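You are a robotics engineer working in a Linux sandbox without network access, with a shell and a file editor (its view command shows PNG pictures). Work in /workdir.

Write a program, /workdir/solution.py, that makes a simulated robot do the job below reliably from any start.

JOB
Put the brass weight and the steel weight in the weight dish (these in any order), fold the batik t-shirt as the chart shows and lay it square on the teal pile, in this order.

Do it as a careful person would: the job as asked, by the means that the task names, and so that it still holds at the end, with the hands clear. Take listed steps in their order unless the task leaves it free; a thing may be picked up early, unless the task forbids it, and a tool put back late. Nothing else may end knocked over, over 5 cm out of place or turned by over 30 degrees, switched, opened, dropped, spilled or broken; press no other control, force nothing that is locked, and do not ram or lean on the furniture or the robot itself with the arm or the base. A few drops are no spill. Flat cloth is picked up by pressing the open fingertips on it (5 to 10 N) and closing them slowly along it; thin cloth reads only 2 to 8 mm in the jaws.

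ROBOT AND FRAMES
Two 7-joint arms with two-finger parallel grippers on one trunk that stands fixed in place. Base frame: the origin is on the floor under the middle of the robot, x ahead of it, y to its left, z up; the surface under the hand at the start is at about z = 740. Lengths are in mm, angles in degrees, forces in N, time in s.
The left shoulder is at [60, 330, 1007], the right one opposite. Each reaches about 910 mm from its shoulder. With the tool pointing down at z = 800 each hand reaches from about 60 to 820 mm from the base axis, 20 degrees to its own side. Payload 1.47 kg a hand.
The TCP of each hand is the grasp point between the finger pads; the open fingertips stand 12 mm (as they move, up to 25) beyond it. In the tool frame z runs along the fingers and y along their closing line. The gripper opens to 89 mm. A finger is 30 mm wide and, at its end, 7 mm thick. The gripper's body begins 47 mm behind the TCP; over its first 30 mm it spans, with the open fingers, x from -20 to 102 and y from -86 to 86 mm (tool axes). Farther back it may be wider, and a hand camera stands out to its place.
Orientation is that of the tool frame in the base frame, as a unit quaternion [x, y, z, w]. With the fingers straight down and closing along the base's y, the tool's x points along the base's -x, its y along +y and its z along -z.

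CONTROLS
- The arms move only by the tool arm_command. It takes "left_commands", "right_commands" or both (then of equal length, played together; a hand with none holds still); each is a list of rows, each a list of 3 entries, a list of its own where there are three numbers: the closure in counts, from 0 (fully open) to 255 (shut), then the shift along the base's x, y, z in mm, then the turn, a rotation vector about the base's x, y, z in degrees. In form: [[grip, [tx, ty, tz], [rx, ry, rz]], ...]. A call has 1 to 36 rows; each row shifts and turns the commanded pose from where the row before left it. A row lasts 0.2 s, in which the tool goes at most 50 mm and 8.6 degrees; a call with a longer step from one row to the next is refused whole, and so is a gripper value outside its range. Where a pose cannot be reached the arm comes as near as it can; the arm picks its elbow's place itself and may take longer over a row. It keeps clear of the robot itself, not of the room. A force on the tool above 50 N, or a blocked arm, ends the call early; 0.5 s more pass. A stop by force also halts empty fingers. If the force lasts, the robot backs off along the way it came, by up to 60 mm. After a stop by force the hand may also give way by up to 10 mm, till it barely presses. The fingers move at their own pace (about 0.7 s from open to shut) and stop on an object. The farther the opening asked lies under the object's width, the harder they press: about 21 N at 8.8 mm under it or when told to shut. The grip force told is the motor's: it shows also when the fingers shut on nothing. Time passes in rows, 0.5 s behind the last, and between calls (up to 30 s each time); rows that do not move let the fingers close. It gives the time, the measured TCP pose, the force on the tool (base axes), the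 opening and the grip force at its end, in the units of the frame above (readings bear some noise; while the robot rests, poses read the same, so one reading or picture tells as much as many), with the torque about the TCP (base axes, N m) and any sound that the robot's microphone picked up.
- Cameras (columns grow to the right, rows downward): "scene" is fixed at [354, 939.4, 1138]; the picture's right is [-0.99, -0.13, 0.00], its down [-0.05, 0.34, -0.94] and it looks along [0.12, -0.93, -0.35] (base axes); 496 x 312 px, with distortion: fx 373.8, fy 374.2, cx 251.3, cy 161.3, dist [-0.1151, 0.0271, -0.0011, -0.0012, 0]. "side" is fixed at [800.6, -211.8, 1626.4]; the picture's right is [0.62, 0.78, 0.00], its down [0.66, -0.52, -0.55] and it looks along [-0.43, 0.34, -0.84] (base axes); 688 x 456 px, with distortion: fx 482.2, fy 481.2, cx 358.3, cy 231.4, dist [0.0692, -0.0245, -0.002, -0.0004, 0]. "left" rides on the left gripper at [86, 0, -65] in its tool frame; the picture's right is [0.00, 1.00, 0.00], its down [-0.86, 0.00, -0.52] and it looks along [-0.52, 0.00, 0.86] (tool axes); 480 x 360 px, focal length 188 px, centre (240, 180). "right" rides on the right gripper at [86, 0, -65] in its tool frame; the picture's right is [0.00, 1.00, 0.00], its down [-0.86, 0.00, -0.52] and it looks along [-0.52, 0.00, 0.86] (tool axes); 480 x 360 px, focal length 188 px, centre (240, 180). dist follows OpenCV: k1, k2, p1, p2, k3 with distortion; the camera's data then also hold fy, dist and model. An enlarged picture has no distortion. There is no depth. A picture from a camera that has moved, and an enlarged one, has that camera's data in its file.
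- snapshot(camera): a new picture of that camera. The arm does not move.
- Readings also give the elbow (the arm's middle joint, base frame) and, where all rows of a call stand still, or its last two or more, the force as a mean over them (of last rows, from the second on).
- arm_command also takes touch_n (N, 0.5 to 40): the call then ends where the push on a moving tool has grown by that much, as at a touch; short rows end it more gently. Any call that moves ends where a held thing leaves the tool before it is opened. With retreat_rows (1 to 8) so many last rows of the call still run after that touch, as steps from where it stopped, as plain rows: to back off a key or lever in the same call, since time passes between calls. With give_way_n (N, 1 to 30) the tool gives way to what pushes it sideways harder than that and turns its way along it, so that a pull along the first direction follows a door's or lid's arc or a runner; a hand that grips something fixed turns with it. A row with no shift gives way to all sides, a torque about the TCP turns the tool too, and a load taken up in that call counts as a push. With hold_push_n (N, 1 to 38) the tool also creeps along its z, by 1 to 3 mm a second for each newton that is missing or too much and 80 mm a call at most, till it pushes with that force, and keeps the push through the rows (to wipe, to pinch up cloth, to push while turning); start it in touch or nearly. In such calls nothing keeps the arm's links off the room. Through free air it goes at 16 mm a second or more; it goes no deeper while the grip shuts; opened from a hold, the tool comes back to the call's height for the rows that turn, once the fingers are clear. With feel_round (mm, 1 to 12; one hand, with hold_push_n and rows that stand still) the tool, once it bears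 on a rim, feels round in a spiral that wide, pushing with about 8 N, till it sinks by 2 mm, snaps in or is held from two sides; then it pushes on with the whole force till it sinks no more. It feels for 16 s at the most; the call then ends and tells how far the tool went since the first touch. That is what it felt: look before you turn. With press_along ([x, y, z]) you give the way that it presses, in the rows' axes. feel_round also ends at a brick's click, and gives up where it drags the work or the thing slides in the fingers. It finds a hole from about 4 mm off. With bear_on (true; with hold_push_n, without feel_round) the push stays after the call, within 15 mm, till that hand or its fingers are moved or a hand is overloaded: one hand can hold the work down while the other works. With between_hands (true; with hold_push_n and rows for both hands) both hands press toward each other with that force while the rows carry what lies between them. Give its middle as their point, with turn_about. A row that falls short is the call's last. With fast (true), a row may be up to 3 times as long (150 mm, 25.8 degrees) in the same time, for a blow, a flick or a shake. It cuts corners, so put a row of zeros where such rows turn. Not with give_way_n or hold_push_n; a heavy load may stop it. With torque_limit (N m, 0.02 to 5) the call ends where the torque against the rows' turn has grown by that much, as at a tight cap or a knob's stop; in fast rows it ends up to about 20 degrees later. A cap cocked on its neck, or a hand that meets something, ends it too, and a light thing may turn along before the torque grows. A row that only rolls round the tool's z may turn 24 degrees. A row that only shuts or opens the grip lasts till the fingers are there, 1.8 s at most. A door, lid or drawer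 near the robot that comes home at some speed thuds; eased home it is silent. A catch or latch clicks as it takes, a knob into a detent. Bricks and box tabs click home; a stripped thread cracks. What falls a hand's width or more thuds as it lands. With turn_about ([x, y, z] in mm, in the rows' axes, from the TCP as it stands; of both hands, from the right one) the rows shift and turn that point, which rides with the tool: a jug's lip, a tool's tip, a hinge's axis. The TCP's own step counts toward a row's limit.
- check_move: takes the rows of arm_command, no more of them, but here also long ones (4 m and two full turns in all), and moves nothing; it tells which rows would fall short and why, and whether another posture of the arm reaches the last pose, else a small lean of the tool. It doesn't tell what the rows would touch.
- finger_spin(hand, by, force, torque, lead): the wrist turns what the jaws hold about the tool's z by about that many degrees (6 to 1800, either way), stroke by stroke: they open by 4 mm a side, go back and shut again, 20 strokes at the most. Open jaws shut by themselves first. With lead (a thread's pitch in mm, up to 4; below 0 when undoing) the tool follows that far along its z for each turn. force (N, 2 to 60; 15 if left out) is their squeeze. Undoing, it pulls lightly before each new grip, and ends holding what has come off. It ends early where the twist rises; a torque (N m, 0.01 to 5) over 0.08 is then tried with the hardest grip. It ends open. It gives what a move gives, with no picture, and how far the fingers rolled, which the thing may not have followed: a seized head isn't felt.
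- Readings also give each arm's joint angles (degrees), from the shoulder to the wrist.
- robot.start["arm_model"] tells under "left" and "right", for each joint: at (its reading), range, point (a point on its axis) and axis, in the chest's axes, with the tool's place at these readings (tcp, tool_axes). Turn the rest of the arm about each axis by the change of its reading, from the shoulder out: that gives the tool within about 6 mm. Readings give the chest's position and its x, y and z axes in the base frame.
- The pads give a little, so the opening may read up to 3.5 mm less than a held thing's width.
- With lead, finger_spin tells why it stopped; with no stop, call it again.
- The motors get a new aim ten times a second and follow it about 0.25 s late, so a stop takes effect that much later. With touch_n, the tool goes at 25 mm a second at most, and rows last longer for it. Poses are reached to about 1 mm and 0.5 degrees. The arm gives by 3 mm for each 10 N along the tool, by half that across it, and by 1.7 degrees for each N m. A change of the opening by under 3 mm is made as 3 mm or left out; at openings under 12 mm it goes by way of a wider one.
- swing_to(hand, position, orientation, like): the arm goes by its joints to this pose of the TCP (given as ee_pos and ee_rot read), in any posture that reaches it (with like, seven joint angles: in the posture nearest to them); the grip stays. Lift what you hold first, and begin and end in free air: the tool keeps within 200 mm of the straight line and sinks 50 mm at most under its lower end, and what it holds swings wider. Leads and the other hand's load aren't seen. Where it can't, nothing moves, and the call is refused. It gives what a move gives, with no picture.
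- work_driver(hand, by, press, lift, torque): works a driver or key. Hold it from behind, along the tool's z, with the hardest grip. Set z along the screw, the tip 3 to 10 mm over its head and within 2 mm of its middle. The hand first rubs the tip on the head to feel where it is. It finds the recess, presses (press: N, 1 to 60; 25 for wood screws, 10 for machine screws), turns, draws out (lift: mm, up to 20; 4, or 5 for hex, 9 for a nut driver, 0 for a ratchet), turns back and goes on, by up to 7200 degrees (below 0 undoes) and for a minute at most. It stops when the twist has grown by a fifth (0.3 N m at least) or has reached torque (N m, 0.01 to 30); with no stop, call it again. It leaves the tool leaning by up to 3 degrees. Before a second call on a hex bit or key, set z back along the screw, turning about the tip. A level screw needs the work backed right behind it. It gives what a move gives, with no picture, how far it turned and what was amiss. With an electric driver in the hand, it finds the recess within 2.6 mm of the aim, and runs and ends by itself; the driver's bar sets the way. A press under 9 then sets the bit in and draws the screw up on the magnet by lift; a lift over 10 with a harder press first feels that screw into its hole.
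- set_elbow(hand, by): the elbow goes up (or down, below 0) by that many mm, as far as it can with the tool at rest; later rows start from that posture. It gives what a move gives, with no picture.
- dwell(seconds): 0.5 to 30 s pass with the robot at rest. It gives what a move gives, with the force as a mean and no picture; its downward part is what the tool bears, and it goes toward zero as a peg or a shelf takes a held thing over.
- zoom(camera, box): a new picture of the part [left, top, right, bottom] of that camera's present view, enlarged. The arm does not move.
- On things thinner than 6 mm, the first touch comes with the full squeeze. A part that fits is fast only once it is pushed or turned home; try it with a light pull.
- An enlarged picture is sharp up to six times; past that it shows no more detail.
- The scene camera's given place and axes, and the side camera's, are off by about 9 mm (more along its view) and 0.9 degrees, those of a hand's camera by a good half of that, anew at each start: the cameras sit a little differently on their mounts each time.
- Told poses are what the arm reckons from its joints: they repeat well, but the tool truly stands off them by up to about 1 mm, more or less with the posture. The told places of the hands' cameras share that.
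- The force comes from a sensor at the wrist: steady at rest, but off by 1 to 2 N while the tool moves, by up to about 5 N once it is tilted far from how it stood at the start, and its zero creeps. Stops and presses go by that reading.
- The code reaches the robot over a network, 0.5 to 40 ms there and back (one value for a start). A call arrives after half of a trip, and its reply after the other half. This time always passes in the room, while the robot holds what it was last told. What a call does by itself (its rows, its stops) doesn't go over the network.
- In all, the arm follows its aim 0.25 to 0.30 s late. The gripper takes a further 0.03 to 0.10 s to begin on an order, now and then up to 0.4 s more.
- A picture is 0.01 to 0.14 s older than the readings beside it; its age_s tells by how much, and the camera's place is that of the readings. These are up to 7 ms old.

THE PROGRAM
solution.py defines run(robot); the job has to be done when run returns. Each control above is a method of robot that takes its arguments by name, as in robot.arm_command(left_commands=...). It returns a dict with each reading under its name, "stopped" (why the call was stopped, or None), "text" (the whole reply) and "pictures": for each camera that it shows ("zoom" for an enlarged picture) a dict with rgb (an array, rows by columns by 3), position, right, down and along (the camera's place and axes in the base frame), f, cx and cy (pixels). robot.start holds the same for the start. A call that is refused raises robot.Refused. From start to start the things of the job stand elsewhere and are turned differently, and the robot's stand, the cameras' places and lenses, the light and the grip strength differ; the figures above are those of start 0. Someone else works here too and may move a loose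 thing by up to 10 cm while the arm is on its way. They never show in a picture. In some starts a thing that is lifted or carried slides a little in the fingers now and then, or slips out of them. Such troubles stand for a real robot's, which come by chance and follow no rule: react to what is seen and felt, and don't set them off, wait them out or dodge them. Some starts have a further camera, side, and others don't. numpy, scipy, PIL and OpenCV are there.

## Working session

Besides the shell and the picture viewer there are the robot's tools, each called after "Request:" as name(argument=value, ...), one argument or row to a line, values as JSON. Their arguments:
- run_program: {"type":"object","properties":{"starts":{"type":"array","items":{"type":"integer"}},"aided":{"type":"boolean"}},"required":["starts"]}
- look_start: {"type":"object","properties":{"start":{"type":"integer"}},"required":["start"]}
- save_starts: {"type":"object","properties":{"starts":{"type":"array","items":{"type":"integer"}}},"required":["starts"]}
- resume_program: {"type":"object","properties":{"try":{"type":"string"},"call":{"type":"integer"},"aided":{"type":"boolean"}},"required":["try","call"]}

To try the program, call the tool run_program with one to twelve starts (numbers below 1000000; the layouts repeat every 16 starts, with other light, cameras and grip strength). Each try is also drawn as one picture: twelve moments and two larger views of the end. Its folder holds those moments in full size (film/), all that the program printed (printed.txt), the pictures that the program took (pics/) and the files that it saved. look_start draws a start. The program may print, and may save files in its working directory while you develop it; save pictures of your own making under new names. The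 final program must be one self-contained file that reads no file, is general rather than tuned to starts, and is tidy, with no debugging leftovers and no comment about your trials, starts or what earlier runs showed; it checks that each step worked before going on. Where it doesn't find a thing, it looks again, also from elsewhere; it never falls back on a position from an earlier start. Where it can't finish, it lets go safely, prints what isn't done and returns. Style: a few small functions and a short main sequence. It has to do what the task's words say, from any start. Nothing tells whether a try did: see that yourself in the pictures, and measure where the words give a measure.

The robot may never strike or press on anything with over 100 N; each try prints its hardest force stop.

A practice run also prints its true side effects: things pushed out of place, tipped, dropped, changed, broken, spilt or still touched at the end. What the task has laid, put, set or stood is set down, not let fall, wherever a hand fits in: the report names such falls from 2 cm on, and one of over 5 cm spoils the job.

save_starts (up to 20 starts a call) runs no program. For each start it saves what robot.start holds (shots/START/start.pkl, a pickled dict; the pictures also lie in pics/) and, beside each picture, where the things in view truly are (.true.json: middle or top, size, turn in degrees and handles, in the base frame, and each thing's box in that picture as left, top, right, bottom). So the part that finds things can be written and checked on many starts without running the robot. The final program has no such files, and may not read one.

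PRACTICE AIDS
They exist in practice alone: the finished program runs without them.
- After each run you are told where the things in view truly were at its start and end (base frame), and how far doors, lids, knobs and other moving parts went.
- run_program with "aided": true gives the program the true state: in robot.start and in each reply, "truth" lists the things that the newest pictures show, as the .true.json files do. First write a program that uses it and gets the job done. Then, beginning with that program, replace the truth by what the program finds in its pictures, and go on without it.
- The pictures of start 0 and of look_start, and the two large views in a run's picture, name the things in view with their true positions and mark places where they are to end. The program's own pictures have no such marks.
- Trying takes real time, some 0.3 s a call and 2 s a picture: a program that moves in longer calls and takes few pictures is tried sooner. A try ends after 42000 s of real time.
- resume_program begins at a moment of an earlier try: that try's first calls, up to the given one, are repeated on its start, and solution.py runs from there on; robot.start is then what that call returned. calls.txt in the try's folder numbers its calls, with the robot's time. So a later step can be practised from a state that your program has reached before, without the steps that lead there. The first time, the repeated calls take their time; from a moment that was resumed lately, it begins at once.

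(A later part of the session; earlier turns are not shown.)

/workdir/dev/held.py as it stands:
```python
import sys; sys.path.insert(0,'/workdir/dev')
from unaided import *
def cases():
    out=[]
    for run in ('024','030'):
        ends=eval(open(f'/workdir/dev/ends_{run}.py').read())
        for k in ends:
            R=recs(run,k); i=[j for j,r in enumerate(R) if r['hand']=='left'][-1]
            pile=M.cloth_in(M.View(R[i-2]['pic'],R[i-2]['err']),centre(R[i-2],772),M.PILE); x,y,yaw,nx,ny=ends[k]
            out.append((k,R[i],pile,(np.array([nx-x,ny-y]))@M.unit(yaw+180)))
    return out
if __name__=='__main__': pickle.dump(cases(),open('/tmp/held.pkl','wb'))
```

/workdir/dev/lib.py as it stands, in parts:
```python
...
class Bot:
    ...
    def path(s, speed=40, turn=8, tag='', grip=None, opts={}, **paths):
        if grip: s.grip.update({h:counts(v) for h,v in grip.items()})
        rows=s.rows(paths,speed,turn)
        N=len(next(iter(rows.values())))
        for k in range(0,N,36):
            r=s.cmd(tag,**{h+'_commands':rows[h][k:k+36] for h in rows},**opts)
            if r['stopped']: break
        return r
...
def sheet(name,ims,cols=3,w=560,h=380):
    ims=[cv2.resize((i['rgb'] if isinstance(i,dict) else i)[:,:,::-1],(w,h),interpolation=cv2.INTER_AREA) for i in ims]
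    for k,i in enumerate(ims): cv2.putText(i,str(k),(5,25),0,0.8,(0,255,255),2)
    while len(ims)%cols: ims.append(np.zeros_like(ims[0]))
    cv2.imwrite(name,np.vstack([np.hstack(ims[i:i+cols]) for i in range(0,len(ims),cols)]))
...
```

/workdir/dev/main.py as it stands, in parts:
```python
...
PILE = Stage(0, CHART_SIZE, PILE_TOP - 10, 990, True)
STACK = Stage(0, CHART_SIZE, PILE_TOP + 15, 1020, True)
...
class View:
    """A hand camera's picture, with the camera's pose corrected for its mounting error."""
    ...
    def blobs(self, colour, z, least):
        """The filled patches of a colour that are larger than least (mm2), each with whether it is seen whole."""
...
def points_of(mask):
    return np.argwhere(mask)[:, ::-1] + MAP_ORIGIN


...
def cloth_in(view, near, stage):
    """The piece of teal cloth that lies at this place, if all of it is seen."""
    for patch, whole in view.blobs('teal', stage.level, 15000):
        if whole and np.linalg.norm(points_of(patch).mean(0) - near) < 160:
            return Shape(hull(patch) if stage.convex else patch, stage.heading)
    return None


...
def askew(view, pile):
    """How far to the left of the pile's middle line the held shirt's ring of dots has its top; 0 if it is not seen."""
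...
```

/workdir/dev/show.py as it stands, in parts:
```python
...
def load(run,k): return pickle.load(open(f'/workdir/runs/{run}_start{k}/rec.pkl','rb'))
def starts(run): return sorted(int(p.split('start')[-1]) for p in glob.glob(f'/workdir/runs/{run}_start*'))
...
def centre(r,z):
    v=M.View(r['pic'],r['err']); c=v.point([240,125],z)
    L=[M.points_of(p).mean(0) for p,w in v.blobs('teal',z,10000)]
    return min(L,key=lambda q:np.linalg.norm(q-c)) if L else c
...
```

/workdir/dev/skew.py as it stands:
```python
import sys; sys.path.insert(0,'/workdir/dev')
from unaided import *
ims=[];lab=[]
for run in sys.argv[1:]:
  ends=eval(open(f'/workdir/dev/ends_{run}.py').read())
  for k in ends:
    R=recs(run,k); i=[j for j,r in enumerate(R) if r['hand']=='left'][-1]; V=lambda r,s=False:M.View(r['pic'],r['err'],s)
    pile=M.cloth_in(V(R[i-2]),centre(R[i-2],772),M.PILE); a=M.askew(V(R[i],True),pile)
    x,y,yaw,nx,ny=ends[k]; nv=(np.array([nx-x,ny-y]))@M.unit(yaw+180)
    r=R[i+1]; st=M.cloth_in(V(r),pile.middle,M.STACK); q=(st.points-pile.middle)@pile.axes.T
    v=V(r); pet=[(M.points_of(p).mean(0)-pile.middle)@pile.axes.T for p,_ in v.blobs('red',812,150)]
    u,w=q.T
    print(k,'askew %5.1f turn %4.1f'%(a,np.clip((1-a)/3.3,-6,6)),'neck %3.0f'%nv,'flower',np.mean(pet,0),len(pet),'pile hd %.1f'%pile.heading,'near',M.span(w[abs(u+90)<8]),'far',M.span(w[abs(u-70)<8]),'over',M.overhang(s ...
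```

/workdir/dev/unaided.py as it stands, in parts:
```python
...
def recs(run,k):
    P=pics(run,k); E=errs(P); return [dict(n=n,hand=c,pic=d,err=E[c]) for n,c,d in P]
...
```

```bash
cd /workdir; cp solution.py dev/good033.py; cat > dev/ends_033.py <<'E'
{360:(429,-455,-83,526,-438),361:(472,-563,-85,572,-560),362:(466,-406,-80,566,-384),363:(482,-483,-105,576,-510),364:(484,-568,-64,575,-522),365:(563,-541,-64,647,-496),
366:(432,-425,-112,530,-460),367:(542,-409,-70,641,-375),368:(337,-391,-102,437,-418),369:(508,-598,-79,607,-573),370:(436,-548,-111,536,-571),371:(468,-435,-117,558,-475)}
E
python dev/unaided.py 033; python dev/skew.py 033; cat runs/033_start3*/printed.txt; for k in 360 364 365 368 370 371; do echo -n "$k "; awk '{printf "%s", ($4=="snapshot"?"S":$4=="swing_to"?"w":"a")}' runs/033_start$k/calls.txt | cut -c35-; done
```

```text
360 outline [-116.  -87.] [107.  99.] size [224. 186.] neck [98.  5.] turn -0.2
361 outline [-113.  -93.] [114.  92.] size [227. 185.] neck [100.  -6.] turn -2.5
362 outline [-108.  -88.] [115.  91.] size [224. 179.] neck [102.   4.] turn -1.0
363 outline [-111.  -95.] [111.  86.] size [221. 181.] neck [98. -2.] turn -0.5
364 outline [-111.  -86.] [115.  94.] size [226. 180.] neck [102.   1.] turn 2.2
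365 outline [-116.  -93.] [107.  89.] size [224. 182.] neck [95.  4.] turn 0.5
366 outline [-110.  -91.] [117.  89.] size [228. 180.] neck [104.   4.] turn -1.0
367 outline [-108.  -93.] [118.  94.] size [225. 187.] neck [105.  -2.] turn -1.2
368 outline [-112.  -94.] [115.  95.] size [228. 189.] neck [103.  -6.] turn -1.2
369 outline [-107.  -91.] [114.  97.] size [221. 188.] neck [102.   6.] turn -1.0
370 outline [-108.  -91.] [115.  94.] size [223. 185.] neck [102.  14.] turn -0.5
371 outline [-113.  -88.] [112.  96.] size [225. 183.] neck [98.  5.] turn -0.2
360 askew  20.3 turn -5.9 neck   5 flower [-51.  12.] 5 pile hd 2.2 near [-84.  89.] far [-88.  96.] over [7. 6.]
361 askew   8.9 turn -2.4 neck  -6 flower [-50.   9.] 5 pile hd 2.2 near [-84.  94.] far [-99.  90.] over [3. 9.]
362 askew  11.2 turn -3.1 neck   4 flower [-45.  14.] 5 pile hd 3.2 near [-84.  92.] far [-90.  87.] over [6. 2.]
363 askew   6.2 turn -1.6 neck  -2 flower [-49.   4.] 5 pile hd 3.8 near [-86.  83.] far [-98.  85.] over [4. 9.]
364 askew  -5.9 turn  2.1 neck   1 flower [-42.  -3.] 5 pile hd 2.5 near [-88.  88.] far [-87.  96.] over [2. 6.]
365 askew   9.7 turn -2.6 neck   4 flower [-54.   8.] 5 pile hd 2.0 near [-91.  87.] far [-97.  93.] over [6. 7.]
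366 askew  15.0 turn -4.2 neck   4 flower [-46.  10.] 5 pile hd 3.0 near [-87.  90.] far [-101.   88.] over [ 3. 11.]
367 askew  -1.4 turn  0.7 neck  -2 flower [-35.  -5.] 4 pile hd 2.8 near [-86.  76.] far [-93.  98.] over [7. 8.]
368 askew   0.5 turn  0.2 neck  -6 flower [-47.   0.] 5 pile hd 2.5 near [-88.  91.] far [-95.  93.] over [4. 5.]
369 askew  16.7 turn -4.7 neck   6 flower [-44.   8.] 4 pile hd 2.2 near [-82.  93.] far [-96. 101.] over [ 2. 11.]
370 askew  27.6 turn -6.0 neck  14 flower [-40.  12.] 3 pile hd 2.2 near [-83.  82.] far [-97.  98.] over [4. 8.]
371 askew  10.9 turn -3.0 neck   5 flower [-49.   9.] 5 pile hd 2.5 near [-88.  94.] far [-97.  98.] over [5. 8.]
360 waSaSaSwaSwaSaaaaaaaaSaSaSwaSwaSaaaaaaaaSaSaSwaSwaSaaaaaaaaSaSwaSwwaaaaaaawaSwwaaaaaawaSwwaaaSSaaaawaSaSaSwaaaaaSaSwwaaaaaaSaaaawaSSaSwaaaaaS
364 waSaSaSwaSwaSaaaaaaaaSaSaSwaSaSaaaaaaawaSaSwaSwwaaaaaaawaSwwaaaaaawaSwwaaaSSaaaawaSaSaSwaaaaaSaSwwaaaaaaSaaaawaSwwaaaawaSSaSwaaaaaSaSaSaS
365 waSaSaSwaSwaSaaaaaaaaSaSaSwaSwaSaaaaaaaaSaSwaSwwaaaaaaawaSwwaaaaaawaSwwaaaSSaaaawaSaSaSwaaaaaSaSwwaaaaaaSaaaawaSwwaaaawaSSaSwaaaaaSaS
368 waSaSaSwaSwaSaaaaaaaaSaSaSwaSwaSaaaaaaaaSaSaSwaSwaSaaaaaaaaSaSwaSwwaaaaaaawaSwwaaaaaawaSwwaaaSSaaaawaSaSaSwaaaaaSaSwwaaaaaaSaaaawaSSaSwaaaaaS
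370 waSaSaSwaSwaSaaaaaaaaSaSaSwaSwaSaaaaaaaaSaSaSwaSaSaaaaaaawaSaSwaSwwaaaaaaawaSwwaaaaaawaSwwaaaSSaaaawaSaSaSwaaaaaSaSwwaaaaaaSaaaawaSwwaaaawaSSaSwaaaaaS
371 waSaSaSwaSwaSaaaaaaaaSaSaSwaSwaSaaaaaaaaSaSwaSwwaaaaaaawaSwwaaaaaawaSwwaaaSSaaaawaSaSaSaSwaaaaaSaSwwaaaaaaSaaaawaSwwaaaawaSSaSwaaaaaS
```

View /tmp/c.png

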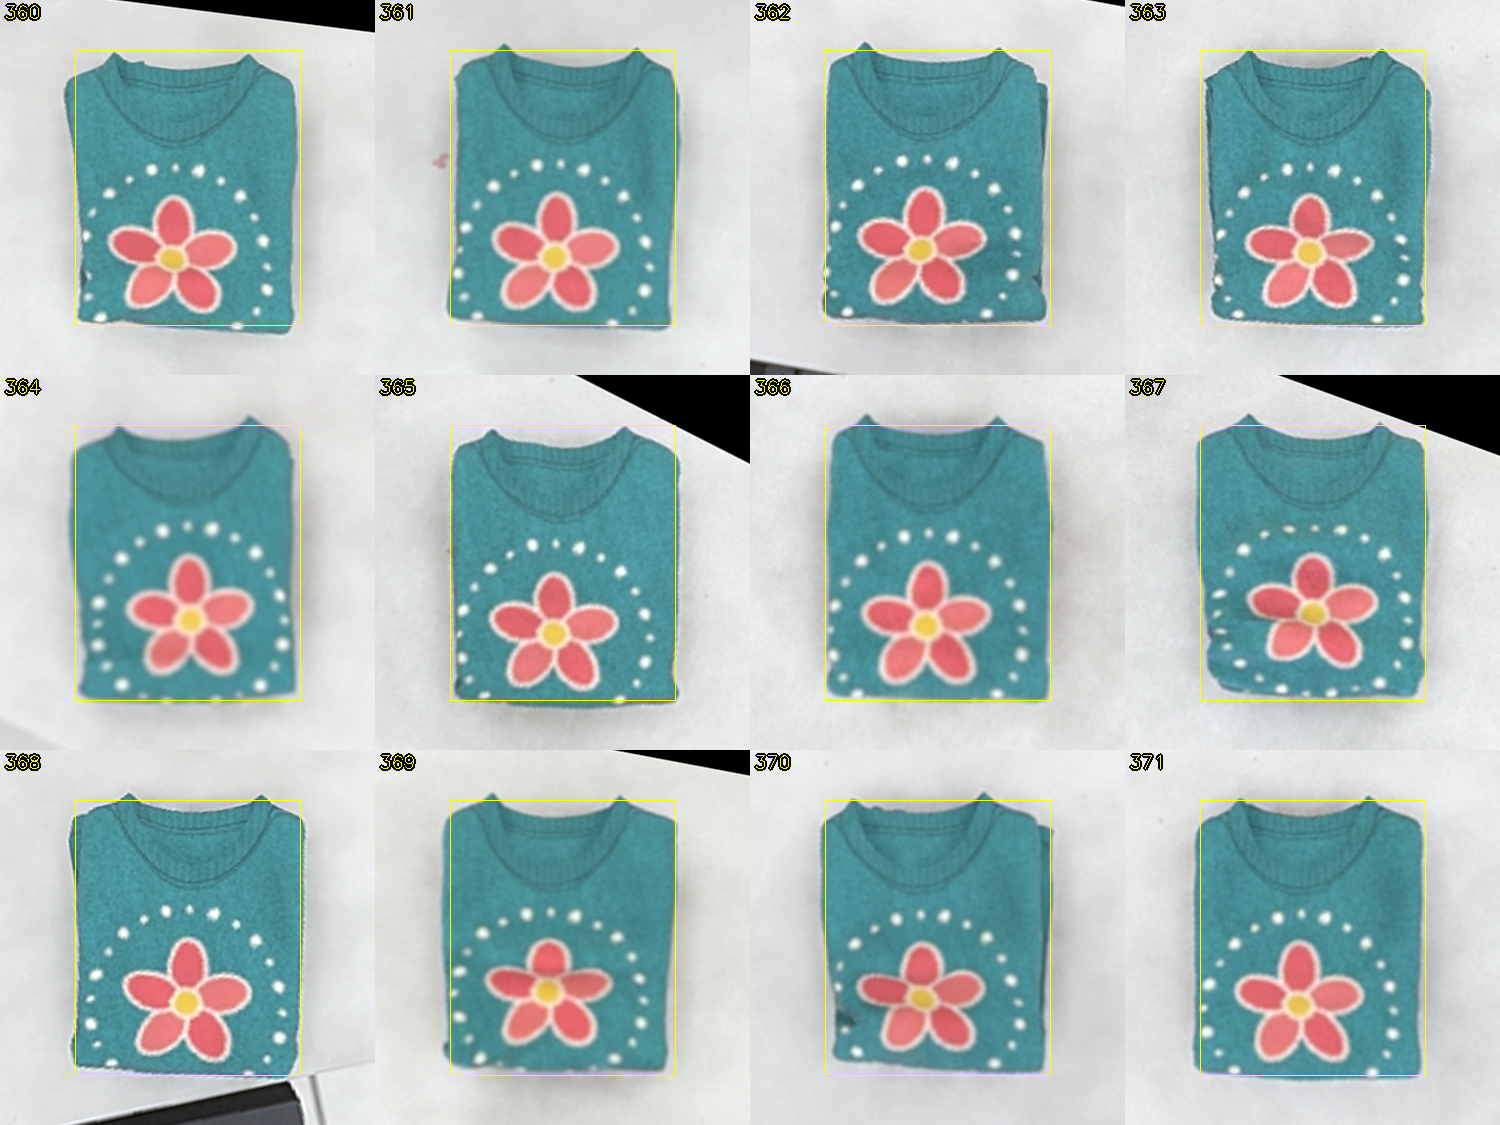

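```bash
cd /workdir; sed -i "s/for run in ('024','030'):/for run in ('024','030','033'):/" dev/held.py; python dev/held.py; python - <<'E'
import sys; sys.path.insert(0,'/workdir/dev')
from unaided import *
from main import *
C=pickle.load(open('/tmp/held.pkl','rb')); rows=[]
for k,r,pile,nv in C:
    v=View(r['pic'],r['err'],True); z=STACK.level+5; a=askew(v,pile)
    cl=v.blobs('teal',z,5000)[0][0]; u,w=pile.axes@(points_of(cl)-pile.middle).T
    pet=[pile.axes@(points_of(p)-pile.middle).T for p,_ in v.blobs('red',z,100)]; far=max(pet,key=lambda p:p[0].max())
    rows.append((k,a,w[u>70].max(),w[u>90].max(),far[1][far[0]>far[0].max()-10].mean()))
rows=np.array(rows)
for j in (2,3,4): d=rows[:,j]-rows[:,1]; print(j,'%.1f %.1f'%(d.mean(),d.std()),d.min().round(),d.max().round())
ims=[];lab=[]
for k in (364,365):
    R=recs('033',k)
    for r in R[-4:] if k==364 else R[-2:]:
        v=View(r['pic'],r['err']); print(k,r['n'],r['pic']['position'],[(points_of(p).mean(0),p.sum(),w) for p,w in v.blobs('teal',STACK.level,5000)]); ims.append(r['pic']['rgb']); lab.append(f"{k} {r['n']}")
for k in (367,369,370): ims.append(cv2.imread(sorted(glob.glob(f'runs/033_start{k}/film/11_*'))[0])[:,:,::-1]); lab.append(k)
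sheet('/tmp/z.png',ims,lab,3,(520,360))
E
```

```text
2 78.2 8.1 61.0 94.0
3 77.5 7.8 61.0 91.0
4 -0.4 2.3 -5.0 5.0
364 199 [ 422. -578. 1127.] [(array([ 475., -567.]), np.int64(34481), np.False_)]
364 201 [ 420. -580. 1177.] [(array([ 480., -567.]), np.int64(35633), np.False_)]
364 203 [ 350. -580. 1218.] [(array([ 470., -566.]), np.int64(32733), np.False_)]
364 205 [ 489. -580. 1219.] [(array([ 481., -566.]), np.int64(35821), np.True_)]
365 198 [ 502. -551. 1129.] [(array([ 557., -546.]), np.int64(36918), np.False_)]
365 200 [ 499. -551. 1178.] [(array([ 558., -546.]), np.int64(37118), np.True_)]
```

View /tmp/z.png

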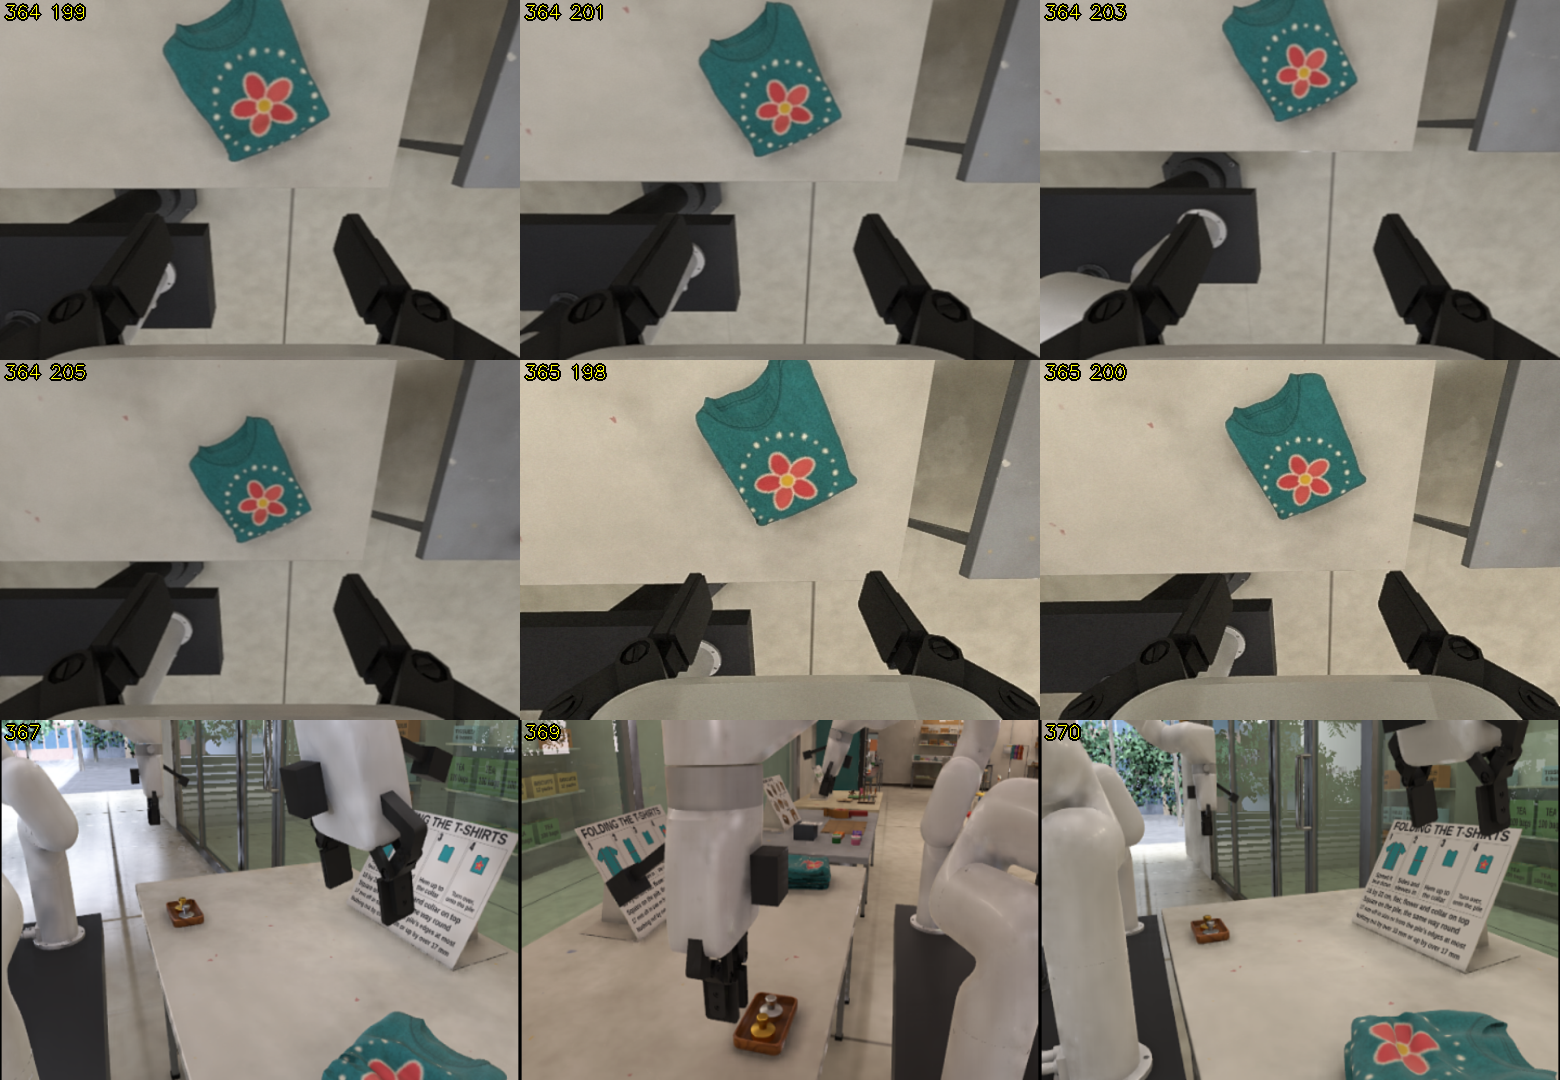

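```bash
cd /workdir; cat > /tmp/t2.py <<'E'
import sys; sys.path.insert(0,'/workdir/dev')
from unaided import *
from main import *
import importlib; old=importlib.import_module('main030')
np.set_printoptions(precision=2)
C=pickle.load(open('/tmp/held.pkl','rb')); rows=[]
def petal(v,pile):
    pet=[p for p,_ in v.blobs('red',STACK.level+5,100)]
    u,w=pile.axes@(points_of(np.any(pet,axis=0))-pile.middle).T
    return w[u>u.max()-10].mean(),u.max()
for k,r,pile,nv in C:
    v=View(r['pic'],r['err'],True); a=askew(v,pile); used=a if k>=360 else old.askew(v,pile)
    rows.append((k,a,*petal(v,pile),np.clip((1-used)/3.3,-6,6),nv))
R=np.array(rows); print('petal tip u',R[:,3].min(),R[:,3].max())
for name,X in (('dots',R[:,1]),('petal',R[:,2]),('mean',R[:,1:3].mean(1))):
    A=np.c_[X,R[:,4],np.ones(len(R))]; c=np.linalg.lstsq(A,R[:,5],rcond=None)[0]; e=R[:,5]-A@c; print(name,c,'rms %.1f max %.1f'%(e.std(),abs(e).max()))
for run in('023',):
  for k in starts(run):
    R=load(run,k); I=[j for j,r in enumerate(R) if 'turn_onto_pile' in r['tag']]
    H=[r for r in R[I[0]:I[-1]+1] if r['kind']=='hand' and r['hand']=='left']
    pre=[r for r in R[:I[0]] if r['kind']=='look']; err=[r['err'] for r in pre if r['hand']=='left'][-1]
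    pile=cloth_in(View(pre[-2]['pic'],pre[-2]['err']),centre(pre[-2],772),PILE)
    H=[h for h in H if h['pic']['position'][1]<-150]
    v=View(min(H,key=lambda h:abs(h['pic']['position'][2]-C[0][1]['pic']['position'][2]))['pic'],err,True); print(k,'%.1f'%askew(v,pile),'%.1f u%.0f'%petal(v,pile),end=' | ')
E
python /tmp/t2.py
```

```text
petal tip u 17.77210153029885 48.866124082780395
dots [ 1.06  2.23 -0.75] rms 4.4 max 11.3
petal [ 1.1   1.68 -2.03] rms 4.5 max 11.5
mean [ 1.15  2.13 -1.64] rms 4.4 max 10.2
324 10.8 11.3 u-6 | 325 -1.0 4.5 u3 | 326 7.4 7.9 u6 | 327 4.7 7.3 u-15 | 328 15.1 11.3 u-3 | 329 0.8 2.9 u0 | 330 4.2 5.4 u7 | 331 2.8 5.0 u-4 | 332 4.8 8.8 u12 | 333 4.4 6.6 u-6 | 334 5.0 5.4 u4 | 335 10.9 14.3 u5 | 
```

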